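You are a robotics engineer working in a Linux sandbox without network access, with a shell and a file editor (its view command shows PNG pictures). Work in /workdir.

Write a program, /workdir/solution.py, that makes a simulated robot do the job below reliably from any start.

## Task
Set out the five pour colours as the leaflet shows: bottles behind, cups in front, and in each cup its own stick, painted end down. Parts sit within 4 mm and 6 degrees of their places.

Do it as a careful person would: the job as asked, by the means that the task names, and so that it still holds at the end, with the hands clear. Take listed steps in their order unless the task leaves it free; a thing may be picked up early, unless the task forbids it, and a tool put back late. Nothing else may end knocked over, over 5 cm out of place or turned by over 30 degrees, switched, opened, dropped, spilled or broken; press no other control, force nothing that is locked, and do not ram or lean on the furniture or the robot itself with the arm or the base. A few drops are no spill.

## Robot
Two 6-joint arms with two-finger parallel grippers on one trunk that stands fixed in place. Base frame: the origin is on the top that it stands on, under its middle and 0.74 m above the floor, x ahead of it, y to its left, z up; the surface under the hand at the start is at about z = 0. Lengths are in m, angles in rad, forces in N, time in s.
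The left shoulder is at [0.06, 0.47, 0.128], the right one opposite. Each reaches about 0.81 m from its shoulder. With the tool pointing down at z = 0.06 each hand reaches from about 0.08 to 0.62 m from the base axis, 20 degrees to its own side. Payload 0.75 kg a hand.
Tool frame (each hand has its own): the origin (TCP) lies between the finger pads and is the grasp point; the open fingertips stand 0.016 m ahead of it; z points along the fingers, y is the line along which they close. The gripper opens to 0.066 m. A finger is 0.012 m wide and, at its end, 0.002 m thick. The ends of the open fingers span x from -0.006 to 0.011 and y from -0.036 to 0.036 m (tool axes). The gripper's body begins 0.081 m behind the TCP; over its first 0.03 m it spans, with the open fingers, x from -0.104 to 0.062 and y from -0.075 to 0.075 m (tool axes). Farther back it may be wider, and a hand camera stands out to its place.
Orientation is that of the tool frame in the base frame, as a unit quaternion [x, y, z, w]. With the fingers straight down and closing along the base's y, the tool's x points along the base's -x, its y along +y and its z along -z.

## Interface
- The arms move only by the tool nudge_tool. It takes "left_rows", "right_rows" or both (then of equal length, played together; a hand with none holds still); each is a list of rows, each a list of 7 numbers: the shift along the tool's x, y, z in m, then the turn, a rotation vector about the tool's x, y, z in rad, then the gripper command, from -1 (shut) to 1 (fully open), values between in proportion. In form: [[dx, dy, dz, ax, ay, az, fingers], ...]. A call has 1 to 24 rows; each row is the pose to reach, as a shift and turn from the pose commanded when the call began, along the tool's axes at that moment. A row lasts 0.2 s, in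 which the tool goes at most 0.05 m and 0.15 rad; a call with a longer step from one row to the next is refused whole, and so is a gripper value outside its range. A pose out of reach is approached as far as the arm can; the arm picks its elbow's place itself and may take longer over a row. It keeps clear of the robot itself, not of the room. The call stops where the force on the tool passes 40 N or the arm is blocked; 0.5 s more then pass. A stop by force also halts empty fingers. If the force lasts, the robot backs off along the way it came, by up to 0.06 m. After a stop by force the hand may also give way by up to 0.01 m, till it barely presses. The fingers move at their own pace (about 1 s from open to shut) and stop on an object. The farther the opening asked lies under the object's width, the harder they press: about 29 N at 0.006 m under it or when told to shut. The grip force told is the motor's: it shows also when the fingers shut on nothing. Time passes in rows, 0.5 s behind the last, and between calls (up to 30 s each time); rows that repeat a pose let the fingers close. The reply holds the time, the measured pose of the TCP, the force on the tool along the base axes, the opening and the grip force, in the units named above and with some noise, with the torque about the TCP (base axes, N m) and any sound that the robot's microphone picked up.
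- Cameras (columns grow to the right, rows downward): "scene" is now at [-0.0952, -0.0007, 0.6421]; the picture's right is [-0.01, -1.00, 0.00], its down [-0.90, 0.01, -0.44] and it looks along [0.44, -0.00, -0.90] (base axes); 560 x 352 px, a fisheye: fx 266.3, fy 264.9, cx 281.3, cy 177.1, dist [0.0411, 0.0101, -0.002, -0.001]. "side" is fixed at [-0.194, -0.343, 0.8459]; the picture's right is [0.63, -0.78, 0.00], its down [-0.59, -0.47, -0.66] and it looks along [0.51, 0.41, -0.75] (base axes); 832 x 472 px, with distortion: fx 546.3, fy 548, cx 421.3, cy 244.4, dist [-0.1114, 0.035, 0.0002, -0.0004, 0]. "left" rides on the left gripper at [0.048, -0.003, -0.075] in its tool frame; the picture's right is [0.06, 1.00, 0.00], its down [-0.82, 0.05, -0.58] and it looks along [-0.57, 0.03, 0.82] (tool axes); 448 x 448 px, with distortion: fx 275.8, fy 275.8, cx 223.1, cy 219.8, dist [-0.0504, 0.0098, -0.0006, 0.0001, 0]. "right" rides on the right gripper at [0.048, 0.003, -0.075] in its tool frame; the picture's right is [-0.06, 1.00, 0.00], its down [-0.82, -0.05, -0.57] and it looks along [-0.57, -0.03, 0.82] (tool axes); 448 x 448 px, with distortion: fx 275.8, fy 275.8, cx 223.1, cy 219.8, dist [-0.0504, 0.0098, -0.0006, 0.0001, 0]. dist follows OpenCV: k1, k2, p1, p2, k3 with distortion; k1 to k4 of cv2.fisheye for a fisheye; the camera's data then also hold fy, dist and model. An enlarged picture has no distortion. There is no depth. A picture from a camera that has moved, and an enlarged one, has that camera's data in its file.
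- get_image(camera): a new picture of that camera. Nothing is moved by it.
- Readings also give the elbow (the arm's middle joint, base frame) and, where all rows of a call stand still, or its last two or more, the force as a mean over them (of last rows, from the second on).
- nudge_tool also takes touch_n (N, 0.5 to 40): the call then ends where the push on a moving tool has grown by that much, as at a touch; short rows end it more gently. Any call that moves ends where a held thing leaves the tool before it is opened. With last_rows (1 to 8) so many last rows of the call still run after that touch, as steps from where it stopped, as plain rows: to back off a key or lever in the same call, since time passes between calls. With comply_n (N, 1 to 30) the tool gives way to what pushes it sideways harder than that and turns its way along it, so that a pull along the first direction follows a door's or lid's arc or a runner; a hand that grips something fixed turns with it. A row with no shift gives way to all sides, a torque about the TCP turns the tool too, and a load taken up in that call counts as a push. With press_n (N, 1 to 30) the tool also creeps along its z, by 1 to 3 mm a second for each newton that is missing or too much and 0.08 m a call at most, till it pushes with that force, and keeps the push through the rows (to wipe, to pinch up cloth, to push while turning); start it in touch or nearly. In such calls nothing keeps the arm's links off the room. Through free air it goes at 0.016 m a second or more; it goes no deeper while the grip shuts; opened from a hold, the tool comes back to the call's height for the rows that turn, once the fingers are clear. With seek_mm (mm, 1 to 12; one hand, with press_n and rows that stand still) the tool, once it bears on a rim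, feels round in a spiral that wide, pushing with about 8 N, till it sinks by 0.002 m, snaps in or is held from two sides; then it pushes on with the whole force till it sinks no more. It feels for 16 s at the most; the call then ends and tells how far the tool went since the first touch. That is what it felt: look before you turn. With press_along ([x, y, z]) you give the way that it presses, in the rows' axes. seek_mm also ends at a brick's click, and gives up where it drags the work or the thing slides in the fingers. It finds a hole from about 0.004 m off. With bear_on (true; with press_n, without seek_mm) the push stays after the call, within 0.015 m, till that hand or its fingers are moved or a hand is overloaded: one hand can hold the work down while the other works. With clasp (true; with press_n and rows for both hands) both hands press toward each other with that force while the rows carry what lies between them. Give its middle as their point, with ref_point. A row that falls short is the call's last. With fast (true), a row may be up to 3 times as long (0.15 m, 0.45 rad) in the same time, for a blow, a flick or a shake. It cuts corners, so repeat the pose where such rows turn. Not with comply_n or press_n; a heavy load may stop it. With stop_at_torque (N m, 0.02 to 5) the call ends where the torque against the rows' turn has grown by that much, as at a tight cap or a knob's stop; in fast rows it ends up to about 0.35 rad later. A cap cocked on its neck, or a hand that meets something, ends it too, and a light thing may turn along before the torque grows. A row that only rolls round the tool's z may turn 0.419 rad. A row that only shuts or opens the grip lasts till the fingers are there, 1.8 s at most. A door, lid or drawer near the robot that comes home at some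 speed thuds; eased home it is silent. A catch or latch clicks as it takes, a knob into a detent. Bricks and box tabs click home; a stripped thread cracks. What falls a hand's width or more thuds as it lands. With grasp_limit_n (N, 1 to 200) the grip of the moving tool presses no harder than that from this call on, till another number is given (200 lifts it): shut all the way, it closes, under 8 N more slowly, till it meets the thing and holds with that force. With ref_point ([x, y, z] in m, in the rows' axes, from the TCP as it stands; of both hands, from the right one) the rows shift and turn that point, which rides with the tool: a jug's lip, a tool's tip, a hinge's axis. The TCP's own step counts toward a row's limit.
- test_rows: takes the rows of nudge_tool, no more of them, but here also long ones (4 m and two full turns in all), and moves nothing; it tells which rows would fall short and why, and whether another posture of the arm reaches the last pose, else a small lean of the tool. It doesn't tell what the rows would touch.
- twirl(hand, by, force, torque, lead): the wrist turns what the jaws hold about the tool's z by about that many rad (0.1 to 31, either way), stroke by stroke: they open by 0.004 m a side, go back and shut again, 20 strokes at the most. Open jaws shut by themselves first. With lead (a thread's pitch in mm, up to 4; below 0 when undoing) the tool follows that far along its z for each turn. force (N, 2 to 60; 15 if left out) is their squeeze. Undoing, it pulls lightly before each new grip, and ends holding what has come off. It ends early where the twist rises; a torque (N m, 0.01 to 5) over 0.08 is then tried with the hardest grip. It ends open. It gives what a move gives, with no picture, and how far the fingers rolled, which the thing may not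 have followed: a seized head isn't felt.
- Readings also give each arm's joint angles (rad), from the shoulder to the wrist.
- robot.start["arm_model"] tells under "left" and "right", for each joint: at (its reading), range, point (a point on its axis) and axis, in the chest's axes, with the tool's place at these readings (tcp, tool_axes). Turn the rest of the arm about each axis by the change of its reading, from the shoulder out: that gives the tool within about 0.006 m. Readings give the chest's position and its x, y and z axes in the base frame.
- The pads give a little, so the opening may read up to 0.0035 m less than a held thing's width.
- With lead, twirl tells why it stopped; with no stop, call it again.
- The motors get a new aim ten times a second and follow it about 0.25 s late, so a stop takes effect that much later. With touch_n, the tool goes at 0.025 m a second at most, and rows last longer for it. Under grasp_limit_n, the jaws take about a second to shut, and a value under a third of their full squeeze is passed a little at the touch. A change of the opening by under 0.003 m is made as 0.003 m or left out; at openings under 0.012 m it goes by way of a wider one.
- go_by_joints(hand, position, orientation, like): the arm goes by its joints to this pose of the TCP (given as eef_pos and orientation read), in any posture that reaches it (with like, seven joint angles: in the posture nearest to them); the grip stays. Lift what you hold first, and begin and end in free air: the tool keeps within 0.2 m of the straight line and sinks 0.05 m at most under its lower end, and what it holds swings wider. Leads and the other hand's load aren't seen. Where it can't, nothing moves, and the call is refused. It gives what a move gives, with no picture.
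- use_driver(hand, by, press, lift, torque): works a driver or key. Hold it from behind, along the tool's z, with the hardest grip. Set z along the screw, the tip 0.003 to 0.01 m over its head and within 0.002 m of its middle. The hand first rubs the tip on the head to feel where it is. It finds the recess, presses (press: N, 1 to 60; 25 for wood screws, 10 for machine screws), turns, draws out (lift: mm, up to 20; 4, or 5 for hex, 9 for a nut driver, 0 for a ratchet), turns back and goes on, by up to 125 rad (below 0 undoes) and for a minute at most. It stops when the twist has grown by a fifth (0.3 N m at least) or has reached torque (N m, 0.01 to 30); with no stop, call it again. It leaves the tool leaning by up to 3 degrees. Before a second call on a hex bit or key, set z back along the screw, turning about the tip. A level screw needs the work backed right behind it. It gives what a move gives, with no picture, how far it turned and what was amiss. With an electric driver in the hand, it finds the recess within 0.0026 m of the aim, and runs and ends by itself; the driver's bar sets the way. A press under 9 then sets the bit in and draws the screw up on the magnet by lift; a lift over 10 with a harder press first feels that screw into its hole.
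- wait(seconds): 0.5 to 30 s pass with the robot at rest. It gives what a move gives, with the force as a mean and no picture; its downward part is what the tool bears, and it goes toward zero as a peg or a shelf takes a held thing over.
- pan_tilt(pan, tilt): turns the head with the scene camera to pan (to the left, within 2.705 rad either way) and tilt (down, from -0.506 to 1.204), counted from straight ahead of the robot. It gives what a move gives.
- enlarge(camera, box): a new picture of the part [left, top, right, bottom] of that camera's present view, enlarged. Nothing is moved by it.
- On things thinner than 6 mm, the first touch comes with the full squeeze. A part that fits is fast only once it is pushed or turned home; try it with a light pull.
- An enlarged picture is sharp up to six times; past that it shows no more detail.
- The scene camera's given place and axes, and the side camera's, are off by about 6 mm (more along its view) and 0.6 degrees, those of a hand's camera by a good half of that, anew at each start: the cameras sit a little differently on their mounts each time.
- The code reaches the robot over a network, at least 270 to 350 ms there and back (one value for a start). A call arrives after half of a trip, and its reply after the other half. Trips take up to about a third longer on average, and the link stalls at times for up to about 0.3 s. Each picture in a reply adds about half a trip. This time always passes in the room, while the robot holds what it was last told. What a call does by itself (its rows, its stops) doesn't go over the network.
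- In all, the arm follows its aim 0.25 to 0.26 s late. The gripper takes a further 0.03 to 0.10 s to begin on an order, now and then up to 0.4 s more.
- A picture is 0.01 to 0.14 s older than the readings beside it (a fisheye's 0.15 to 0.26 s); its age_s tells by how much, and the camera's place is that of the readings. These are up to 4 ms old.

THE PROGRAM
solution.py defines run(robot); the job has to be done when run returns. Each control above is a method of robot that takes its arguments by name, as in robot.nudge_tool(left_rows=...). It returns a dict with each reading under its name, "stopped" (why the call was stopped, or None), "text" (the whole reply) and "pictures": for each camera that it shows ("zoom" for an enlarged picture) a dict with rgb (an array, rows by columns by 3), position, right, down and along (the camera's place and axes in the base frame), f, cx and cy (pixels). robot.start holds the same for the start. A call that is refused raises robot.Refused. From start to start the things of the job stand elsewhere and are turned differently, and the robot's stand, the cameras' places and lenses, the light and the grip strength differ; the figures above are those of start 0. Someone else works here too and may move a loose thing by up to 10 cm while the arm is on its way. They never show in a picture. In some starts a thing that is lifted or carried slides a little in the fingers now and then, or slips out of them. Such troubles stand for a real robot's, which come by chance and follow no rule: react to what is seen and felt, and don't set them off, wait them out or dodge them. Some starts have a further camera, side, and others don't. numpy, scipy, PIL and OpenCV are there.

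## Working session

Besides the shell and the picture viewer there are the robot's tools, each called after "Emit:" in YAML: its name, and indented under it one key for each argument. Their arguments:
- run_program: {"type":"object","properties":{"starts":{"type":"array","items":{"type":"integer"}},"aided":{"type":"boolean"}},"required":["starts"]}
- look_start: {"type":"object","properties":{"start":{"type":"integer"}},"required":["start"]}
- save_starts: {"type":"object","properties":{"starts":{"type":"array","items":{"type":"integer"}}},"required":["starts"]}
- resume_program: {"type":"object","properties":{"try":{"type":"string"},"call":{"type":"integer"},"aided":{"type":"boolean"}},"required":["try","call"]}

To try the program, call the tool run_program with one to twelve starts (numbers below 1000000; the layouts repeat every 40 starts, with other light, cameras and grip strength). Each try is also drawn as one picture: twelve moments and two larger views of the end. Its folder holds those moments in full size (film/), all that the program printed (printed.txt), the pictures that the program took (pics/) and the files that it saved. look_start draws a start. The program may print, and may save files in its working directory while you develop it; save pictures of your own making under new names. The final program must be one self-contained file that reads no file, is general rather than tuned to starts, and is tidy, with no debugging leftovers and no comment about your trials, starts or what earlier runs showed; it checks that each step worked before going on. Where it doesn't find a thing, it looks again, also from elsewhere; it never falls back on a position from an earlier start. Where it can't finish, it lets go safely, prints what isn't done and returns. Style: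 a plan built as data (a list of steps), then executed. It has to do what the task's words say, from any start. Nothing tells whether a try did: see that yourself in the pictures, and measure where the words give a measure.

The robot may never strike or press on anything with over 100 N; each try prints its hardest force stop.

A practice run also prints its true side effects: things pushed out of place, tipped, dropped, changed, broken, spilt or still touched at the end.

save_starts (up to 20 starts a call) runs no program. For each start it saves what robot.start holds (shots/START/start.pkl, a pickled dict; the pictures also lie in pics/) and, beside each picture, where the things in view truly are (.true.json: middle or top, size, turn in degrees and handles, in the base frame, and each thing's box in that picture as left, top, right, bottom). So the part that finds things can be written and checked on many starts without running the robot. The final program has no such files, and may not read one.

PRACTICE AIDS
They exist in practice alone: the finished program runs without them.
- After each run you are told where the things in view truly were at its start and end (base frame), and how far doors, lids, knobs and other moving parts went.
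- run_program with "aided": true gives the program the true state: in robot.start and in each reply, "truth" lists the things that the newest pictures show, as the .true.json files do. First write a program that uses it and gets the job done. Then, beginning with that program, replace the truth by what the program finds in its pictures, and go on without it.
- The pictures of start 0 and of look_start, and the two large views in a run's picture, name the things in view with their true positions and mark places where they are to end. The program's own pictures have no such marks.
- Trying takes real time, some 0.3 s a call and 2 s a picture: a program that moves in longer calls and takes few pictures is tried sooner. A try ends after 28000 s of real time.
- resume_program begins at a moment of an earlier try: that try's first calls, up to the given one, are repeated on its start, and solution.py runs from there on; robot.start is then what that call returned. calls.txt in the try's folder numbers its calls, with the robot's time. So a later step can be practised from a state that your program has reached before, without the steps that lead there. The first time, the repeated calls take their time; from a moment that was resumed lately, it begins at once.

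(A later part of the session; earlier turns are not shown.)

```bash
cd /workdir/dev; cat src/60_*
```

```text
# ---------------------------------------------------------------- finding things

HEAD_POSES = [(0.2, 0.92), (0.6, 0.95), (-0.3, 0.95)]
WORK_DEPTH = 0.665
Match = namedtuple("Match", "score thing T")


class Head:
    def __init__(self, robot):
        self.robot, self.mount, self.wide = robot, np.eye(4), None

    def view(self, picture):
        return View(picture, camera_pose(picture) @ self.mount, self.wide and self.wide.white)

    def face(self, pan, tilt):
        self.robot.pan_tilt(pan=pan, tilt=tilt)
        self.look()

    def look(self):
        self.wide = self.view(self.robot.get_image(camera="scene")["pictures"]["scene"])
        return self.wide

    def zoom(self, point, radius):
        point = np.asarray(point, float)
        half = int(np.clip(radius * self.wide.f[0] / norm(point - self.wide.eye), 46, self.wide.size.min() / 2 - 2))
        centre = np.clip(self.wide.px(point), half, self.wide.size - 1 - half).astype(int)
        corners = np.r_[centre - half, centre + half].tolist()
        return self.view(self.robot.enlarge(camera="scene", box=corners)["pictures"]["zoom"])


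def flat_poses(xs, ys, yaws):
    x, y, yaw = grid(xs, ys, yaws).T
    return pose(np.c_[x, y, np.zeros_like(x)], about(Z, yaw))


def find_tray(view, around, reach):
    """The tray's pose as that picture has it, within reach of a point; or None."""
    guesses = flat_poses(around[0] + steps(reach[0], 0.005), around[1] + steps(reach[1], 0.005), steps(0.2, 0.025))
    T = best_on_rings(view, guesses, ring_middles())
    fit = fit_outline(view, tray_outline, T, T, [0.01] * 5 + [0.1], reaches=(5, 4, 3, 2, 1.5))
    return fit.T if fit.share > 0.6 else None


def find_card(view):
    """The leaflet's pose, or None."""
    edges = card_outline(None)
    points, across = (np.concatenate([edge[i][::2] for edge in edges]) for i in (0, 2))
    light = cv2.GaussianBlur(view.map("light"), (0, 0), 1.5)
    guesses = flat_poses(np.arange(0.44, 0.72, 0.007), np.arange(-0.2, 0.42, 0.007), steps(0.5, 0.035))
    scores = []
    for part in np.array_split(guesses, 60):
        inside, outside = (view.px(apply(part, points + side * 0.008 * across)) for side in (-1, 1))
        scores.append((np.clip(sample(light, inside) - sample(light, outside), -0.1, 0.2) * view.holds(outside)).sum(1))
    T = guesses[np.concatenate(scores).argmax()]
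    fit = fit_outline(view, card_outline, T, T, [0.02, 0.02, 0.003, 0.005, 0.01, 0.1], reaches=(8, 5, 3, 2))
    return fit.T if fit.share > 0.5 else None


def read_card(view, card):
    """The colours from left to right, or None if the leaflet's pictures do not agree on them."""
    places = np.array([np.linspace(left, right, 5) for left, right in CARD_ROWS])
    uv = view.px(apply(card, on_card(places[:, :, None] + grid(steps(0.004, 0.001), steps(0.004, 0.001)))))
    votes = np.stack([sample(view.paint(colour), uv).mean((0, 2)) for colour in PAINTS], 1)
    columns, colours = linear_sum_assignment(-votes)
    agreed = (votes.argmax(1) == colours) & (votes[columns, colours] > 0.1)
    return [list(PAINTS)[i] for i in colours] if agreed.sum() >= 4 else None


def paint_blobs(view, paint, least):
    """The middles of the largest patches of paint; least is an area in square metres."""
    mask = cv2.morphologyEx((paint > 0.5).astype(np.uint8), cv2.MORPH_OPEN, np.ones((2, 2)))
    _, _, stats, middles = cv2.connectedComponentsWithStats(mask)
    largest = 1 + np.argsort(-stats[1:, cv2.CC_STAT_AREA])[:8]
    return [middles[i] for i in largest
            if stats[i, cv2.CC_STAT_AREA] > least * view.scale(view.on_level(middles[i], 0.03)) ** 2]


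def climb(score, T, turning):
    """Slides a pose over the table, and turns it if asked to, for as long as the score grows."""
    best = score(T)
    for size in (0.006, 0.003, 0.0015):
        for _ in range(6):
            middle = pose(apply(T, Z * 0.04))
            tries = [shifted(T, way * size) for way in (X, -X, Y, -Y)]
            tries += [middle @ pose(R=turn(Z * way * 35 * size)) @ inv(middle) @ T for way in (-1, 1) if turning]
            scores = [score(guess) for guess in tries]
            if max(scores) <= best:
                break
            best, T = max(scores), tries[int(np.argmax(scores))]
    return best, T


def fallen_poses(view, uv, thing):
    """Groups of like poses in which the thing lies or leans with its paint at that pixel."""
    for slopes in [0], [-0.6, -0.3], [0.3, 0.55], [0.8, 1.1]:
        heading, slope, level = grid(np.arange(24) * np.pi / 12, slopes, PAINT_LEVELS[thing.kind]).T
        R = about(Z, heading) @ about(Y, -slope) @ thing.lying()[:3, :3]
        yield from np.split(pose(view.on_level(uv, 0.03) - R[:, :, 2] * level[:, None], R), 6)


def slides(tool, T, reach, step):
    """The poses to which a thing may have slid and swung from T between the fingers."""
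    x, z, pitch = grid(steps(0.75 * reach, step), steps(reach, step), steps(20 * reach, 20 * step)).T
    return tool @ pose(np.c_[x, 0 * x, z], about(Y, pitch)) @ inv(tool) @ T


def vessel_in_hand(view, thing, tool, hold, hands):
    """The best fit of a held bottle or cup in the hand's picture: as it was, slid a little, or slid far."""
    def near(T, reach, step, span):
        return snap(view, thing.outline, slides(tool, T, reach, step), hands + thing.own_blockers(T), span)

    def refit(T, reaches=(3, 2, 1.5)):
        spread = [0.004, 0.0006, 0.004, 0.006, 0.08, 0.006]
        return fit_outline(view, thing.outline, T, tool, spread, hands + thing.own_blockers(T), reaches)

    drop, pitch = grid(np.arange(0, 0.055, 0.004), steps(0.8, 0.1)).T
    far, mask = tool @ pose(R=about(Y, pitch)) @ hold @ pose(-np.outer(drop, Z)), 1 - view.map("robot")
    rough = refit(max(far, key=lambda T: likeness(view, thing, T, mask)[0]), (12, 8, 5))
    fit = refit(near(tool @ hold, 0.002, 0.0005, 1))
    for rival in refit(near(near(tool @ hold, 0.012, 0.0012, 2), 0.002, 0.0005, 1)), refit(rough.T, (5, 3, 2, 1.5)):
        fit = rival if rival.share > fit.share + 0.05 and rival.matched > fit.matched else fit
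    return fit


def stick_in_hand(view, stick, tool, hold, hands):
    """The best fit of a held stick in the head's picture, which may be some millimetres off the arm's reckoning."""
    def refit(T):
        shifts = grid(steps(0.0035, 0.0005), steps(0.0035, 0.0005), [0]) @ view.T[:3, :3].T
        T = snap(view, stick.outline, shifted(T, shifts), hands, 1)
        return fit_outline(view, stick.outline, T, tool, [0.002, 0.002, 0.002, 0.015, 0.04, 0.015], hands)

    fit = refit(tool @ hold)
    rival = refit(snap(view, stick.outline, slides(tool, tool @ hold, 0.016, 0.0013), hands, 2))
    return rival if rival.share > fit.share + 0.08 and rival.matched > fit.matched else fit


class Scene:
    """What has been seen of the table, in axes in which it is level; a thing's T is None while held or lost."""

    def __init__(self, head):
        self.head = head
        self.things = {(kind, colour): Thing(kind, colour) for kind in PAINT_LEVELS for colour in PAINTS}
        self.tray = self.rack = self.card = self.order = None

    def loose_solids(self, *without):
        return [solid for thing in self.things.values() if thing.T is not None and thing not in without
                for solid in thing.solids()]

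    def solids(self, *without, hollow=False):
        solids = [box(np.eye(4), [0.3, 0, -0.5], [2, 2, 0.5]), cylinder(np.eye(4), 0, 0.8, 0.05)]
        solids += [box(np.eye(4), [WORK_DEPTH + 0.5, 0, 0], [0.5, 2, 2])] + self.loose_solids(*without)
        solids += [] if self.tray is None else tray_solids(self.tray, hollow)
        solids += [] if self.card is None else card_solids(self.card)
        return solids + ([] if self.rack is None else [box(self.rack, Z * RACK_TOP / 2, [*RACK_HALF, RACK_TOP / 2])])

    def floor(self, spot):
        on_tray = (abs(apply(inv(self.tray), spot)[:2]) < BOARD_HALF).all()
        return spot * [1, 1, 0] + Z * BOARD_TOP * on_tray

    def survey(self):
        for pan, tilt in HEAD_POSES:
            self.head.face(pan, tilt)
            if self.tray is None:
                self.level()
            if self.tray is not None:
                if self.order is None:
                    self.read_leaflet()
                self.scan([thing for thing in self.things.values() if thing.T is None])
            if self.order and all(thing.T is not None for thing in self.things.values()):
                break
        if self.order is None:
            raise Trouble("the tray or the leaflet was not found")
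        feet = np.array([thing.T[:3, 3] for thing in self.things.values() if thing.kind == "stick" and thing.T is not None])
        if len(feet):
            self.rack = pose((feet.min(0) + feet.max(0)) / 2 * [1, 1, 0], self.tray[:3, :3])

    def level(self):
        """Finds the tray, and corrects the head camera's mount so that the tray lies flat on the table."""
        rough = find_tray(self.head.zoom([0.3, 0.1, 0], 0.42), (0.3, 0.1), (0.1, 0.16))
        if rough is not None:
            view = self.head.zoom(rough[:3, 3], 0.24)
            seen = find_tray(view, rough[:3, 3], (0.015, 0.015))
            if seen is not None:
                self.tray = pose(seen[:3, 3] * [1, 1, 0], swing(seen[:3, 2], Z) @ seen[:3, :3])
                self.head.mount = self.head.mount @ inv(view.T) @ self.tray @ inv(seen) @ view.T
                self.head.look()

    def read_leaflet(self):
        card = find_card(self.head.zoom([0.62, 0.1, 0.12], 0.5))
        if card is not None:
            view = self.head.zoom(apply(card, on_card([0, CARD_LENGTH / 2])), 0.24)
            self.card = fit_outline(view, card_outline, card, card, [0.005] * 5 + [0.02], reaches=(5, 3, 2)).T
            self.order = read_card(view, self.card)

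    def matches(self, view, colour, wanted, fallen):
        """For each patch of that paint which no known thing accounts for, the thing and pose that explain it best."""
        alike = [self.things[kind, colour] for kind in PAINT_LEVELS]
        known = [solid for thing in alike if thing.T is not None for solid in thing.solids()]
        unexplained = cv2.erode(silhouettes(view, known), np.ones((3, 3)))
        paint, found = view.paint(colour) * unexplained, []
        for uv in paint_blobs(view, paint, 8e-5):
            spot = view.on_level(uv, 0.04)
            if not (0 < spot[0] < WORK_DEPTH and abs(spot[1]) < 0.75) or self.printed(view, uv):
                continue
            mask, best = uncovered(view, self.loose_solids(), spot) * unexplained, Match(0.0, None, None)
            for thing in (thing for thing in alike if thing.T is None):
                def score(T):
                    overlap, in_sight = likeness(view, thing, T, mask, paint)
                    return overlap * min(in_sight + 0.3, 1)

                for guesses in [self.standing_poses(view, uv, thing), *(fallen_poses(view, uv, thing) if fallen else [])]:
                    T = max(guesses, key=score)
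                    if score(T) > 0.15:
                        value, T = climb(score, T, lean_of(T) > 0.2)
                        if fallen:
                            trust, T = self.bring_to_rest(view, thing, T)
                            value = trust * score(T)
                        best = max(best, Match(value, thing, T), key=lambda match: match.score)
            if best.thing in wanted:
                found.append(best)
        return found

    def printed(self, view, uv):
        """Whether that pixel shows one of the leaflet's pictures."""
        if self.card is None:
            return False
        corners = on_card([(0.2, 0.035), (-0.2, 0.035), (-0.2, CARD_LENGTH), (0.2, CARD_LENGTH)])
        outline = view.px(apply(self.card, corners)).astype(np.float32)
        return cv2.pointPolygonTest(outline, tuple(map(float, uv)), False) > 0 and view.on_level(uv, 0.07)[0] > self.card[0, 3]

    def standing_poses(self, view, uv, thing):
        feet = [self.floor(view.on_level(uv, z + self.floor(view.on_level(uv, z))[2])) for z in PAINT_LEVELS[thing.kind]]
        return [pose(foot + Z * RACK_FLOOR * (thing.kind == "stick"), self.tray[:3, :3]) for foot in feet]

    def bring_to_rest(self, view, thing, T):
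        """Moves a fallen thing along the line of sight till it lies on something; tells how likely that pose is."""
        spheres, props = thing.spheres(), self.solids(thing, hollow=True)
        if lean_of(T) > 0.2:
            sight = unit(apply(T, 0.05 * Z) - view.eye)
            way = shifted(T, np.outer(np.arange(-0.12, 0.09, 0.001), sight))
            T = way[(distance(apply(way, spheres[:, :3]), props) < spheres[:, 3] - 0.002).any(1).argmax()]
        at_rest = self.at_rest(thing, T)
        if at_rest and lean_of(T) > 0.2:
            T = pose(self.floor(T[:3, 3]), about(Z, np.arctan2(T[1, 2], T[0, 2]))) @ thing.lying()
        if not at_rest and (distance(apply(T, spheres[:, :3]), props[1:]) > spheres[:, 3] + 0.008).all():
            return 0.0, T
        fit = self.refit(view, thing, T)
        return min(fit.matched / (fit.visible + 10) + 0.4, 1) * (1 if at_rest else 0.85), fit.T

    def at_rest(self, thing, T):
        """Whether the thing stands, or lies flat, right on the table or the board."""
        height = T[2, 3] - self.floor(T[:3, 3])[2]
        flat = abs(lean_of(T) - lean_of(thing.lying())) < 0.08 and abs(height - thing.lying()[2, 3]) < 0.005
        return flat or lean_of(T) < 0.15 and height < 0.01

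    def search(self, views, wanted, fallen=False, least=0.4):
        """Gives each wanted thing the pose of its best match, if that is good enough."""
        for colour in {thing.colour for thing in wanted}:
            found = [match for view in views for match in self.matches(view, colour, wanted, fallen)]
            for match in sorted(found, key=lambda match: match.score):
                if match.score > least:
                    match.thing.T = match.T

    def scan(self, wanted, fallen=False):
        views = [self.head.zoom([0.33, y, 0.03], 0.29) for y in (0.45, 0.1, -0.25)]
        self.search(views, wanted, fallen)
        self.search(views, [thing for thing in wanted if thing.T is None], fallen, 0.3)

    def refit(self, view, thing, T):
        """Fits the thing's outline, moving it only as far as the way it rests allows."""
        if not self.at_rest(thing, T):
            spread = [0.008] * 3 + [0.2] * 3
        elif lean_of(T) > 0.8:
            spread = [0.005, 0.005, 0.001, 0.01, 0.01, 0.15]
        elif thing.kind == "stick":
            spread = [0.004, 0.004, 0.001, 0.06, 0.02, 0.02]
        else:
            spread = [0.005, 0.005, 0.0015] + [0.008] * 3
        solids = self.solids(thing)[3:] + thing.own_blockers(T)
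        return fit_outline(view, thing.outline, T, pose(T[:3, 3]), spread, solids, (5, 3, 2, 1.5))

    def measure(self, view, thing, T, reach):
        """The thing's pose, if the picture shows it within reach of T."""
        guesses = shifted(T, grid(steps(reach, 0.001), steps(reach, 0.001), [0]))
        fit = self.refit(view, thing, snap(view, thing.outline, guesses, self.solids(thing)[3:] + thing.own_blockers(T)))
        overlap, _ = likeness(view, thing, fit.T, uncovered(view, self.loose_solids(thing), fit.T[:3, 3]))
        return fit.T if fit.share > 0.35 and overlap > 0.15 else None

    def in_cup(self, stick):
        cup = self.things["cup", stick.colour].T
        return stick.kind == "stick" and cup is not None and norm((stick.T - cup)[:2, 3]) < CUP_FOOT_R

    def measure_in_cup(self, stick, cup=None):
        """The stick's pose, if the head sees it lean on the rim of its own cup or that one; to the left is tried first."""
        cup = cup or self.things["cup", stick.colour]
        view = self.head.zoom(apply(cup.T, Z * 0.07), 0.2)
        rim = fit_outline(view, cup.outline, cup.T, cup.T, [0.002] * 3 + [0.001] * 3, tray_solids(self.tray))
        foot, solids, fits = pose(rim.T[:3, 3], self.tray[:3, :3]), cup.solids()[:1], []
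        heading, aside, lean = grid(steps(0.18, 0.03), steps(0.06, 0.03), STICK_LEAN + 0.03 + steps(0.06, 0.02)).T
        guesses = pose(R=about(Z, heading)) @ pose(STICK_REST, about(Y, aside)) @ pose(-STICK_REST) @ leaning_stick(lean)
        for sector in np.radians([0, *np.outer(np.arange(20, 181, 20), [1, -1]).ravel()]):
            T = snap(view, stick.outline, foot @ pose(R=about(Z, sector)) @ guesses, solids, 1)
            fits.append(fit_outline(view, stick.outline, T, T, [0.002] * 3 + [0.02, 0.02, 0.1], solids))
            if cup.colour != stick.colour and likeness(view, stick, fits[-1].T, silhouettes(view, cup.solids()))[0] < 0.2:
                fits.pop()
            elif not sector and fits[0].share > 0.6:
                break
        best = max(fits, key=lambda fit: fit.share, default=None)
        return shifted(best.T, (cup.T - rim.T)[:3, 3]) if best and best.share > 0.6 else None

    def absent(self, view, thing, hands):
        """Whether the picture shows the thing's place clearly, but not the thing."""
        mask = uncovered(view, self.loose_solids(thing) + hands, apply(thing.T, Z * 0.04))
        overlap, in_sight = likeness(view, thing, thing.T, mask)
        return in_sight > 0.6 and overlap < 0.2

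    def review(self, hands):
        """Looks whether everything is still where it was; gives the things that are not, found anew or lost."""
        wide, moved = self.head.look(), []
        for thing in self.things.values():
            if thing.T is not None and not self.in_cup(thing) and self.absent(wide, thing, hands):
                view = self.head.zoom(apply(thing.T, Z * 0.04), 0.19)
                if self.absent(view, thing, hands):
                    thing.T = None
                    self.search([view], [thing], fallen=True)
                    moved.append(thing)
        return moved
```

```bash
cd /workdir/dev; cat src/70_*
```

```text
# ---------------------------------------------------------------- planning grasps and routes

# How a thing is handled: at what heights, how slanted, how turned and how deep in the fingers it may be gripped,
# from how far the hand closes in, how wide it opens to take and to leave it, how wide the grip and how hard;
# and, for a thing too flat to be aimed at, from what height the fingertips feel their way down to it.
Handling = namedtuple("Handling", "heights tilts spin depth approach take leave width squeeze hover", defaults=[0])
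STANDING = {
    "bottle": Handling([0.062], (0, 10, 20, 30, 40, 50, 60, 75), 0, 0, 0.065, 0.056, 0.048, 0.031, 16),
    "cup": Handling([0.058], (0, 10, 20, 30, 45, 60), 0, 0, 0.05, 0.066, 0.066, 0.051, 7),
    "stick": Handling([0.098], (0, 15, -15, 30, -30, 45, -45, 55, -55), 90, 0.006, 0.05, 0.026, 0.03, 0.002, 20),
}
STEEP = np.outer([45, 55, 65, 78, 90, 105, 125], [1, -1]).ravel()
LYING = {
    "bottle": Handling([0.06, 0.072, 0.045, 0.025], STEEP, 0, 0.009, 0.065, 0.047, 0.047, 0.031, 16),
    "cup": Handling([0.056, 0.04], STEEP, 0, 0.004, 0.05, 0.066, 0.066, 0.049, 7),
    "stick": Handling([0.088, 0.102, 0.07, 0.05, 0.03, 0.012], STEEP, 0, 0.015, 0.05, 0.027, 0.027, 0.013, 20, 0.009),
}
GIVING = STANDING["stick"]._replace(heights=[0.054], tilts=(62, -62, 70, -70))
TAKING = STANDING["stick"]._replace(heights=[0.104])

# Where a thing is to stand, and the shift from there to where it hovers before it is set down.
Goal = namedtuple("Goal", "T way_in")
Choice = namedtuple("Choice", "cost arm grasp how", defaults=[None] * 3)
FAIR_COST = {"bottle": 1.2, "cup": 1.2, "stick": 3.2}


def cheapest(choices):
    return min(choices, key=lambda choice: choice.cost, default=Choice(np.inf))


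def handling(thing, T):
    return (STANDING if lean_of(T) < 0.8 else LYING)[thing.kind]


def grasps_of(how):
    """Each grasp as the tool's pose in the thing's axes, with what it costs; a positive tilt lowers the hand's camera."""
    for height, tilt in itertools.product(how.heights, np.radians(how.tilts)):
        R = about(Z, np.radians(how.spin)) @ DOWN @ about(Y, -tilt)
        grasp = pose(Z * height - X * np.sign(tilt) * how.hover, R) @ pose([-PAD_X, 0, -how.depth])
        yield grasp, 1.5 * tilt ** 2 + 30 * abs(height - how.heights[0])


def centred(hold):
    """A thing's pose in tool axes, with its axis brought into the plane midway between the fingers."""
    axis = hold[:3, 2]
    return pose(hold[:3, 3] * [1, 0, 1], swing(axis, unit(axis * [1, 0, 1])) @ hold[:3, :3])


def spins(kind):
    """The turns about its own axis that leave a thing as it was."""
    count = 2 if kind == "stick" else 36
    return pose(R=about(Z, np.arange(count) * 2 * np.pi / count))


def lift_of(thing, T):
    """The shift that takes a thing clear of what it stands in."""
    on_tray = T[2, 3] > BOARD_TOP - 0.003
    if thing.kind == "stick":
        return Z * (0.08 if on_tray else 0.045)
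    return Z * (0.045 if on_tray or lean_of(T) > 0.8 else 0.025)


def station_costs(arm, tools, approach, way_in, opening, solids):
    """What it costs to have the hand at each of these poses, coming along its axis and leaving by way_in."""
    way = [tools @ pose(-Z * approach * share) for share in (0, 0.5, 1)] + [shifted(tools, way_in)]
    q = arm.joints_for(np.stack(way, 1))
    room, costs = leeway(q).min(1), np.full(len(tools), np.inf)
    near = room > -0.06
    if near.any():
        gap = arm.clearance(q[near], hand_spheres(opening), solids).min(1)
        strain = np.interp(room[near], [-0.06, 0.03, 0.3], [4, 0.27, 0]) + abs(q[near, 0]) @ [0, 0, 0, 0.08, 0, 0.1]
        strain += sum(0.5 * np.exp(-(norm((q[near] - mishap) * JOINT_LEVERS).min(1) / 0.06) ** 2) for mishap in arm.mishaps)
        costs[near] = np.where(gap > 0, strain + 0.02 / np.clip(gap, 1e-3, 0.025) - 0.8, np.inf)
    return costs


def station(arm, kind, goal, grasp, opening, solids):
    """The best way round the thing's axis for this grasp at that goal."""
    grasps = spins(kind) @ grasp
    costs = station_costs(arm, goal.T @ grasps, STANDING[kind].approach, goal.way_in, opening, solids)
    return Choice(costs.min(), arm, grasps[costs.argmin()])


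def grips(arms, thing, T, how, solids):
    """The arms and grasps that can take the thing from T, cheapest first."""
    choices = []
    for arm, (grasp, cost) in itertools.product(arms, grasps_of(how)):
        choice = station(arm, thing.kind, Goal(T, lift_of(thing, T)), grasp, how.take, solids)
        if choice.cost < np.inf:
            choices.append(choice._replace(cost=choice.cost + cost, how=how))
    return sorted(choices, key=lambda choice: choice.cost)


def transfer(choices, thing, goal, solids):
    """The best of these grips with which to leave the thing at the goal."""
    best = Choice(np.inf)
    for choice in choices:
        if choice.cost < best.cost:
            cost = choice.cost + station(choice.arm, thing.kind, goal, choice.grasp, choice.how.leave, solids).cost
            best = cheapest([best, choice._replace(cost=cost)])
    return best


def free_spots(thing, near, solids, lying):
    """Open places on the table between the arms, easiest first; a thing that is to lie points its top at a shoulder."""
    spots = grid(np.arange(0.11, 0.5, 0.02), np.arange(-0.24, 0.42, 0.02), [0.0])
    gap = distance(spots + 0.011 * Z, [solid for solid in solids if solid.half[2] < 0.4 or solid.radius])
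    reach = cdist(spots, np.array(list(SHOULDERS.values())) * [1, 1, 0]).max(1)
    costs = reach + 2 * np.maximum(0.075 - gap, 0) + 0.1 * norm(spots - near)
    room, chosen = 0.068 if lying else STANDING[thing.kind].width / 2 + 0.02, []
    for i in np.argsort(costs):
        if gap[i] > room and all(norm(spots[i] - spot) > 0.035 for spot in chosen):
            chosen.append(spots[i])
    if not lying:
        return [Goal(pose(spot), 0.02 * Z) for spot in chosen[:8]]
    flat = shifted(thing.lying(), Z * LYING[thing.kind].hover / 2 - X * 0.05)
    return [Goal(pose(spot, about(Z, np.arctan2(*(shoulder - spot)[1::-1]))) @ flat, 0.02 * Z)
            for spot in chosen[:8] for shoulder in SHOULDERS.values()]


def relay(arms, thing, goal, solids, first_leg):
    """The best first leg to an open place from which the thing can be brought on: standing, or else lying the right way."""
    best = Choice(np.inf), None
    for lying in [True] if thing.kind == "stick" else [False, True]:
        for spot in free_spots(thing, goal.T[:3, 3], solids, lying) if best[0].cost > 8 else []:
            choice = first_leg(spot)
            onward = Goal(pose(spot.T[:3, 3] * [1, 1, 0]), spot.way_in) if lying and thing.kind != "stick" else goal
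            if choice.cost < best[0].cost:
                how = handling(thing, spot.T)
                again = grips(arms, thing, spot.T, how._replace(heights=how.heights[:1]), solids)
                cost = choice.cost + transfer(again, thing, onward, solids).cost + 0.8
                best = (choice._replace(cost=cost), spot) if cost < best[0].cost else best
            if best[0].cost < (11 if lying else 1.5):
                break
    return best


def meeting(giver, hold, taker, goal, solids):
    """Where the giver is to offer the stick that it has at hold, and the taker's choice of grasp there."""
    how, best = TAKING, (Choice(np.inf), None)
    x, y, z, yaw, lean = grid([0.16, 0.23, 0.3], np.arange(-0.16, 0.1, 0.05), [0.06, 0.1, 0.14],
                              [-0.4, 0, 0.4, np.pi - 0.4, np.pi, np.pi + 0.4], [-0.3, 0, 0.3]).T
    places = pose(np.c_[x, y, z], about(X, lean) @ about(Z, yaw))
    giving = station_costs(giver, places @ inv(hold), how.approach, 0 * Z, how.leave, solids) + 3 * z + abs(lean) / 3
    giving[distance(places[:, :3, 3], solids) < 0.025] = np.inf
    places, giving = places[giving < np.inf], giving[giving < np.inf]
    spheres = hand_spheres(how.take)
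    for either, slant in grasps_of(how) if len(places) else []:
        leaving = station(taker, "stick", goal, either, how.leave, solids).cost + slant / 1.5
        for grasp in spins("stick") @ either:
            gap = (distance(apply(grasp, spheres[:, :3]), gripper_solids(inv(hold), how.leave)) - spheres[:, 3]).min()
            if gap > 0.003 and leaving < best[0].cost:
                costs = giving + station_costs(taker, places @ grasp, how.approach, 0.03 * Z, how.take, solids)
                cost = costs.min() + leaving + 0.02 / min(gap, 0.025) - 0.8
                if cost < best[0].cost:
                    best = Choice(cost, taker, grasp, how), places[costs.argmin()]
    return best


def route(arm, target, solids, margin):
    """Postures between which the arm can go straight by its joints to the target pose; low if it carries something."""
    ends = np.array([arm.q, arm.joints_for(target)])
    spheres, poses = arm.spheres(), arm.pose_at(ends)
    gaps = arm.clearance(ends, spheres, solids)

    def clear(q):
        allowed = (gaps - 0.002 + 0.25 * cdist(arm.pose_at(q)[:, :3, 3], poses[:, :3, 3])).min(1)
        return arm.clearance(q, spheres, solids) >= np.minimum(allowed, margin)

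    sideways = np.r_[[0 * Z], circle(0, 0.06, 8), circle(0, 0.14, 8)]
    detours = np.concatenate([sideways + z * Z for z in (0, 0.025, 0.05, 0.08, 0.12, 0.18)])[1:]
    bends = grid([0], [-0.1, -0.25], [-0.1, 0, 0.15], [-0.3, 0, 0.3], [-0.3, 0], [0])
    vias = np.concatenate([np.r_[arm.joints_for(shifted(T, detours)), q + bends] for T, q in zip(poses, ends)])
    stops = np.r_[ends, vias[(leeway(vias) > 0) & clear(vias)]]
    heights = np.maximum(arm.pose_at(stops)[:, 2, 3] - poses[:, 2, 3].min(), 0)
    costs = 0.02 + cdist(*[stops * JOINT_LEVERS] * 2) * (1 + (4 if arm.load else 0) * (heights[:, None] + heights))
    queue, reached = [(0.0, 0.0, [0])], set()
    while queue:
        _, cost, way = heapq.heappop(queue)
        if way[-1] in reached:
            continue
        leg = joint_line(*stops[([0] + way)[-2:]], 0.015)
        if clear(leg[len(leg) // 8::4]).all() and clear(leg).all():
            if way[-1] == 1:
                return stops[way]
            reached.add(way[-1])
            for stop, step in enumerate(costs[way[-1]]):
                heapq.heappush(queue, (cost + step + 1.2 * costs[stop, 1], cost + step, way + [stop]))
    raise Trouble(f"the {arm.side} arm finds no clear way")


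def viewpoints(arm, tray, solids, count):
    """Tool poses, as unlike each other as may be, from which the hand's camera sees the tray."""
    column, tilt, heading, roll = grid(range(5), [0.15, 0.55], [-0.7, 0, 0.7], [-1.2, 0, 1.2]).T
    aims = apply(tray, np.outer((2 - column) * PITCH, Y))
    outward = np.arctan2(*(aims - SHOULDERS[arm.side])[:, 1::-1].T)
    R = about(Z, outward + heading) @ about(Y, -tilt) @ DOWN @ about(Z, roll)
    tools = pose(aims, R) @ pose([0.03, 0, -0.21])
    q = arm.joints_for(tools)
    good = (leeway(q) > 0.1) & (arm.clearance(q, arm.spheres(), solids) > 0.06)
    tools, q, first = tools[good], q[good], (abs(roll) + tilt + abs(heading) + norm(aims - SHOULDERS[arm.side]))[good]
    chosen = [int(first.argmin())] if good.any() else []
    while 0 < len(chosen) < min(count, len(q)):
        chosen.append(int(cdist(q * JOINT_LEVERS, q[chosen] * JOINT_LEVERS).min(1).argmax()))
    return tools[chosen]
```

```bash
cd /workdir/dev; cat src/80_*
```

```text
# ---------------------------------------------------------------- the job

Step = namedtuple("Step", "kind colour column")
SETBACKS, ROUNDS = 5, 4
LOOKOUTS = [(0.3, 0.55), (0.5, 0.35), (0.25, 0.2), (0.45, 0.05)]


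def make_plan(scene):
    """Bottles, then cups, then sticks, each in an order that keeps the hands clear of those set out before."""
    plan = [Step("bottle", scene.order[column], column) for column in (2, 3, 1, 4, 0)]
    plan += [Step("cup", scene.order[column], column) for column in (4, 3, 2, 1, 0)]
    sticks = [Step("stick", colour, column) for column, colour in enumerate(scene.order)]
    places = {step: scene.things[step[:2]].T for step in sticks}
    sticks.sort(key=lambda step: 0 if places[step] is None else places[step][1, 3])
    return plan + sticks[-1:] + sticks[:-1]


class Job:
    def __init__(self, robot):
        self.robot = robot
        self.arms = [Arm(robot, side) for side in SHOULDERS]
        self.head = Head(robot)
        self.scene = Scene(self.head)
        self.sought = []

    def other(self, arm):
        return self.arms[1 - self.arms.index(arm)]

    def holder(self, thing):
        return next((arm for arm in self.arms if arm.load is thing), None)

    def obstacles(self, arm, *without):
        return self.scene.solids(*without) + self.other(arm).solids()

    def goal_of(self, step):
        tray, socket = self.scene.tray, socket_centre("bottle" if step.kind == "bottle" else "cup", step.column)
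        if step.kind != "stick":
            return Goal(tray @ pose(socket), Z * (RINGS[step.kind].top - BOARD_TOP + 0.008))
        if self.is_done(step._replace(kind="cup")):
            socket[:2] = apply(inv(tray), self.scene.things["cup", step.colour].T[:3, 3])[:2]
        return Goal(tray @ pose(socket + [0, -0.002, 0.0015]) @ leaning_stick(), tray[:3, :3] @ [0, 0.012, 0.075])

    # ---- getting about

    def travel(self, arm, T, margin=0.022):
        stops = route(arm, T, self.obstacles(arm), margin)
        arm.follow(np.concatenate([np.r_[joint_line(a, b, 0.03), [b]] for a, b in zip(stops, stops[1:])]))
        if norm(arm.miss(T)) > 0.015:
            raise Trouble(f"the {arm.side} arm has not got to where it was sent")

    def park(self, *arms):
        for arm in arms:
            T = pose(SHOULDERS[arm.side] * [0, 1.1, 0] + [0.25, 0, 0.28], DOWN)
            if norm(arm.miss(T)) > 0.05:
                self.travel(arm, T, 0.035)

    def prepare(self):
        self.park(*self.arms)
        if self.scene.order is None:
            self.scene.survey()
        for arm in self.arms:
            if len(arm.sightings) < 3:
                self.calibrate(arm)
                self.park(arm)
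        return True

    def calibrate(self, arm):
        mounted = arm.find_fingers(arm.look())
        for T in viewpoints(arm, self.scene.tray, self.obstacles(arm), 9):
            self.travel(arm, T, 0.05)
            view = arm.look()
            mounted = mounted or arm.find_fingers(view)
            arm.learn(view, self.scene.tray, self.scene.loose_solids())
            if mounted and len(arm.sightings) >= 5:
                return
        if len(arm.sightings) < 3:
            raise Trouble(f"the {arm.side} hand's camera does not find the tray")

    # ---- looking

    def look_at_load(self, arm, view=None):
        """Finds again how the thing sits between the fingers; gives None if it is out of sight, else whether it is there."""
        thing, T = arm.load, arm.T
        if thing.kind == "stick":
            # A stick is edge-on to the hand's camera, so the head looks at it.
            view = self.head.zoom(apply(T @ arm.hold, Z * STICK_L / 2), 0.1)
            hands = [solid for each in self.arms for solid in each.solids(loaded=False)]
            fit, least, enough = stick_in_hand(view, thing, T, centred(arm.hold), hands), 36, 0.6
        else:
            hands = gripper_solids(T, arm.width)[:-1]
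            fit, least, enough = vessel_in_hand(view or arm.look(), thing, T, centred(arm.hold), hands), 24, 0.35
        if fit.visible < least:
            return None
        if fit.share > enough:
            arm.hold = inv(T) @ fit.T
        return fit.share > enough

    def review(self):
        moved = self.scene.review([solid for arm in self.arms for solid in arm.solids()])
        if moved:
            raise Trouble(f"{moved[0]} is not where it was")

    def lost(self):
        return [thing for thing in self.scene.things.values() if thing.T is None and not self.holder(thing)]

    def locate(self):
        """Looks for what is lost, with the head turned several ways and then with the hands' cameras."""
        self.park(*self.arms)
        for stick, colour in itertools.product(self.lost(), PAINTS):
            cup = self.scene.things["cup", colour]
            if stick.kind == "stick" and stick.T is None and cup.T is not None:
                stick.T = self.scene.measure_in_cup(stick, cup)
        for pan, tilt in HEAD_POSES:
            if self.lost():
                self.head.face(pan, tilt)
                self.scene.scan(self.lost(), fallen=True)
        self.head.face(*HEAD_POSES[0])
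        for arm in self.arms:
            for x, y in LOOKOUTS:
                if self.lost() and not arm.load:
                    arm.opening = FULL_OPEN
                    self.travel(arm, pose([x, y * np.sign(SHOULDERS[arm.side][1]), 0.27], DOWN), 0.04)
                    self.scene.search([arm.look()], self.lost(), fallen=True)
            self.park(arm)
        self.sought = self.lost()

    # ---- skills

    def approach(self, arm, T, choice):
        arm.opening = choice.how.take
        self.travel(arm, T @ choice.grasp @ pose(-Z * choice.how.approach))

    def take(self, arm, thing, T, choice):
        """From the pose before it, closes in on the thing that is at T and shuts the fingers on it."""
        how, tool = choice.how, T @ choice.grasp
        arm.glide(tool @ pose(-Z * how.approach * 0.8), tool)
        arm.settle(tool, tool[:3, 2], 0.002)
        if norm(arm.miss(tool)) > 0.007:
            raise Trouble(f"the {arm.side} hand does not get to {thing}")
        if how.hover:
            arm.pinch(T[:3, 0] * np.sign(T[:3, 0] @ tool[:3, 2]), how.squeeze)
        else:
            arm.set_fingers(0, grasp_limit_n=how.squeeze)
        if abs(arm.width - how.width) > 0.007:
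            raise Trouble(f"the fingers shut to {arm.width:.3f} m, which is not {thing}")
        arm.load, arm.hold, arm.how, thing.T = thing, centred(inv(arm.T) @ T), how, None

    def pick(self, thing, choice):
        arm = choice.arm
        self.park(self.other(arm))
        self.approach(arm, thing.T, choice)
        self.review()
        if thing.kind != "stick" or choice.how is LYING["stick"]:
            thing.T = self.scene.measure(arm.look(), thing, thing.T, 0.012)
            if thing.T is None:
                raise Trouble(f"{thing} is not where it was")
        lift = lift_of(thing, thing.T)
        self.take(arm, thing, thing.T, choice)
        arm.glide(shifted(arm.T, lift))
        if self.look_at_load(arm) is False:
            raise Trouble(f"{thing} is not seen in the hand")

    def release(self, arm):
        arm.load = None
        arm.set_fingers(max(arm.how.leave, min(arm.width + 0.016, FULL_OPEN)))
        arm.glide(arm.T @ pose(-Z * arm.how.approach))

    def leave(self, arm):
        """Lets go of a thing that stands, and looks where it has come to rest."""
        thing, T = arm.load, arm.T @ arm.hold
        self.release(arm)
        if lean_of(T) > 0.8:
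            thing.T = shifted(T, Z * (thing.lying()[2, 3] - T[2, 3]))
        elif thing.kind != "stick":
            upright = pose(self.scene.floor(T[:3, 3]), swing(T[:3, 2], Z) @ T[:3, :3])
            thing.T = self.scene.measure(arm.look(), thing, upright, 0.004)
        elif self.scene.things["cup", thing.colour].T is not None:
            self.park(*self.arms)
            thing.T = self.scene.measure_in_cup(thing)

    def lower(self, arm, poses):
        """Takes the load down through these poses; tells whether it got to the last without bearing on something."""
        for T in poses:
            arm.glide(T)
            if arm.miss(T, arm.hold[:3, 3])[2] < -0.006:
                return False
        return True

    def place(self, arm, goal, grasp):
        """Sets the thing down at the goal; grasp tells from which side."""
        thing, target = arm.load, goal.T @ grasp @ arm.hold
        self.travel(arm, shifted(target @ inv(arm.hold), goal.way_in + 0.01 * Z))
        for attempt in range(4):
            view = arm.look()
            if self.look_at_load(arm, view) is False and thing.kind != "stick":
                raise Trouble(f"{thing} has shifted in the hand")
            arm.learn(view, self.scene.tray, self.scene.loose_solids() + thing.solids(arm.T @ arm.hold))
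            T, foot = target @ inv(arm.hold), arm.hold[:3, 3]
            above = shifted(T, goal.way_in)
            if attempt and norm(arm.miss(above, foot)) < 0.004:
                break
            arm.glide(above)
        arm.settle(above, goal.way_in, 0.0018, foot)
        if not self.lower(arm, [shifted(T, goal.way_in / 2), T]):
            raise Trouble(f"{thing} does not go down")
        if thing.kind == "stick":
            arm.settle(T, goal.way_in, 0.0013, foot)
        self.leave(arm)

    def put_aside(self, arm):
        """Frees the hand by lowering what it holds onto an open part of the table until it bears."""
        ways = [True, False] if arm.load.kind == "stick" else [False, True]
        for spot in (spot for lying in ways for spot in free_spots(arm.load, arm.T[:3, 3], self.scene.solids(), lying)):
            choice = self.leaving(arm, spot._replace(way_in=0.05 * Z))
            if choice.cost < np.inf:
                poses = shifted(spot.T @ choice.grasp, np.outer(np.linspace(0.05, 0, 6), Z))
                self.travel(arm, poses[0])
                self.lower(arm, poses[1:])
                return self.release(arm)
        raise Trouble(f"there is no open place to put {arm.load} down")

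    def hand_over(self, giver, place, choice):
        taker, stick = choice.arm, giver.load
        self.travel(giver, place @ inv(giver.hold))
        if self.look_at_load(giver) is False:
            raise Trouble(f"{stick} is not seen in the hand")
        T = giver.T @ giver.hold
        self.approach(taker, T, choice)
        self.take(taker, stick, T, choice)
        self.release(giver)
        self.park(giver)
        if self.look_at_load(taker) is False:
            raise Trouble(f"{stick} is not seen in the hand")

    # ---- deciding

    def fetch(self, thing, goal):
        if thing.kind == "stick":
            self.park(*self.arms)
        self.review()
        if thing.kind == "stick" and not self.scene.in_cup(thing):
            thing.T = self.scene.measure(self.head.zoom(apply(thing.T, Z * 0.05), 0.12), thing, thing.T, 0.005)
            if thing.T is None:
                raise Trouble(f"{thing} is not where it was")
        solids, how = self.scene.solids(thing), handling(thing, thing.T)
        choices = grips(self.arms, thing, thing.T, how, solids)
        choice = transfer(choices, thing, goal, solids)
        if choice.cost > FAIR_COST[thing.kind]:
            if how is STANDING["stick"]:
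                giving = cheapest(grips(self.arms[1:], thing, thing.T, GIVING, solids))
                other = giving._replace(cost=giving.cost + 0.8)
            else:
                other, _ = relay(self.arms, thing, goal, solids, lambda spot: transfer(choices, thing, spot, solids))
            choice = cheapest([choice, other])
        if choice.cost < np.inf:
            self.pick(thing, choice)
        elif not self.make_room(thing):
            thing.T = None
            raise Trouble(f"no hand can get at {thing}")

    def make_room(self, thing):
        """Sets aside one of the bottles or empty cups that keep the hands from the thing; tells whether that may help."""
        scene, middle = self.scene, apply(thing.T, 0.05 * Z)
        filled = [stick.colour for stick in scene.things.values() if stick.T is not None and scene.in_cup(stick)]
        others = [other for other in scene.things.values() if other is not thing and other.T is not None
                  and (other.kind == "bottle" or other.kind == "cup" and other.colour not in filled)]
        others.sort(key=lambda other: norm(other.T[:3, 3] - middle))
        for count in range(1, min(len(others), 4) + 1):
            if grips(self.arms, thing, thing.T, handling(thing, thing.T), scene.solids(thing, *others[:count])):
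                other = others[count - 1]
                solids = scene.solids(other)
                choices = grips(self.arms, other, other.T, handling(other, other.T), solids)
                for spot in free_spots(other, middle, solids + [cylinder(pose(middle), -0.05, 0.05, 0.12)], False):
                    choice = transfer(choices, other, spot, solids)
                    if choice.cost < 8:
                        self.pick(other, choice)
                        self.place(choice.arm, spot, self.leaving(choice.arm, spot).grasp)
                        return True
        return False

    def leaving(self, arm, goal):
        return station(arm, arm.load.kind, goal, inv(arm.hold), arm.how.leave, self.obstacles(arm))

    def deliver(self, arm, goal):
        """Sets the load down at the goal or, where that is too hard, passes it on."""
        thing, choice, solids = arm.load, self.leaving(arm, goal), self.scene.solids()
        if thing.kind == "stick" and choice.cost > FAIR_COST["stick"]:
            taking, place = meeting(arm, arm.hold, self.other(arm), goal, solids)
            if taking.cost < choice.cost:
                return self.hand_over(arm, place, taking)
        if choice.cost > FAIR_COST[thing.kind]:
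            aside, spot = relay(self.arms, thing, goal, solids, lambda spot: self.leaving(arm, spot))
            if aside.cost < choice.cost:
                choice, goal = aside, spot
        if choice.cost == np.inf:
            raise Trouble(f"there is no open place to put {thing} down")
        self.place(arm, goal, choice.grasp)

    def is_done(self, step):
        T, goal = self.scene.things[step[:2]].T, self.goal_of(step).T
        if T is None:
            return False
        shift, lean = (0.01, 0.2) if step.kind == "stick" else (0.005, 0.1)
        return norm(apply(T, 0.05 * Z) - apply(goal, 0.05 * Z)) < shift and norm(T[:3, 2] - goal[:3, 2]) < lean

    def advance(self, step):
        """Does the next thing that the step needs; tells whether the step is done."""
        thing, goal = self.scene.things[step[:2]], self.goal_of(step)
        loaded = [arm for arm in self.arms if arm.load]
        if self.holder(thing):
            self.deliver(self.holder(thing), goal)
        elif loaded:
            self.put_aside(loaded[0])
        elif thing.T is None or set(self.lost()) - set(self.sought):
            self.locate()
            if thing.T is None:
                raise Trouble(f"{thing} is not found")
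        else:
            self.fetch(thing, goal)
        return self.is_done(step)

    # ---- setbacks

    def recover(self):
        """Finds out what the hands still hold, and draws them back from whatever they are near."""
        replies = [self.robot.wait(seconds=0.5) for _ in range(5)]
        for arm in self.arms:
            arm.note(replies[-1])
            arm.mishaps.append(arm.q)
            arm.width = np.mean([reply[f"{arm.side}_grip_width"] for reply in replies])
            try:
                if arm.load and (arm.width > arm.how.width / 4 or arm.load.kind == "stick" and self.look_at_load(arm)):
                    self.secure(arm)
                    continue
                arm.load = None
                if arm.opening == 0:
                    arm.set_fingers(min(arm.width + 0.025, FULL_OPEN))
                if arm.T[2, 3] < 0.17:
                    arm.glide(arm.T @ pose(-0.05 * Z))
            except (Trouble, self.robot.Refused) as trouble:
                print(f"While drawing back: {trouble}")

    def secure(self, arm):
        """Leaves the load where it is if it stands; else lifts it clear, and puts it aside if the hold is not seen."""
        stick, seen = arm.load.kind == "stick", self.look_at_load(arm)
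        T = arm.T @ arm.hold
        height = T[2, 3] - self.scene.floor(T[:3, 3])[2]
        if seen and not stick and height < 0.004 and lean_of(T) < 0.15:
            return self.leave(arm)
        rise = (0.08 if stick else 0.04) - height
        if rise > 0.005:
            arm.glide(shifted(arm.T, min(rise, 0.045) * Z))
        if seen is False and not stick:
            self.put_aside(arm)

    def persist(self, what, action):
        """Repeats the action till it tells that it is finished, recovering from a few setbacks on the way."""
        setbacks = 0
        for _ in range(2 * SETBACKS):
            try:
                if action():
                    return True
            except (Trouble, self.robot.Refused) as trouble:
                print(f"{what}: {trouble}")
                self.recover()
                setbacks += 1
                if setbacks == SETBACKS:
                    break
        return False

    def carry_out(self, step):
        if not self.is_done(step) and (step.kind != "stick" or self.is_done(step._replace(kind="cup"))):
            self.persist(f"{step.colour} {step.kind}", lambda: self.advance(step))

    def inspect(self):
        """Empties the hands, clears them away and looks the whole table over."""
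        for arm in self.arms:
            if arm.load:
                self.put_aside(arm)
        self.park(*self.arms)
        self.scene.review([solid for arm in self.arms for solid in arm.solids()])
        for thing in self.scene.things.values():
            if thing.T is not None and self.scene.in_cup(thing):
                thing.T = self.scene.measure_in_cup(thing)
        return True


def run(robot):
    job = Job(robot)
    if not job.persist("getting ready", job.prepare):
        print("Not done: nothing has been set out.")
        return
    plan = make_plan(job.scene)
    for attempt in range(ROUNDS):
        for step in plan:
            # Sticks would be in the way of bottles and cups, so those that are missing get a second try first.
            missing = any(other.kind != "stick" and not job.is_done(other) for other in plan)
            if attempt or step.kind != "stick" or not missing:
                job.carry_out(step)
        job.persist("looking over", job.inspect)
        undone = [step for step in plan if not job.is_done(step)]
        if not undone:
            break
    for step in undone:
        print(f"Not done: the {step.colour} {step.kind} is not in its place.")
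```

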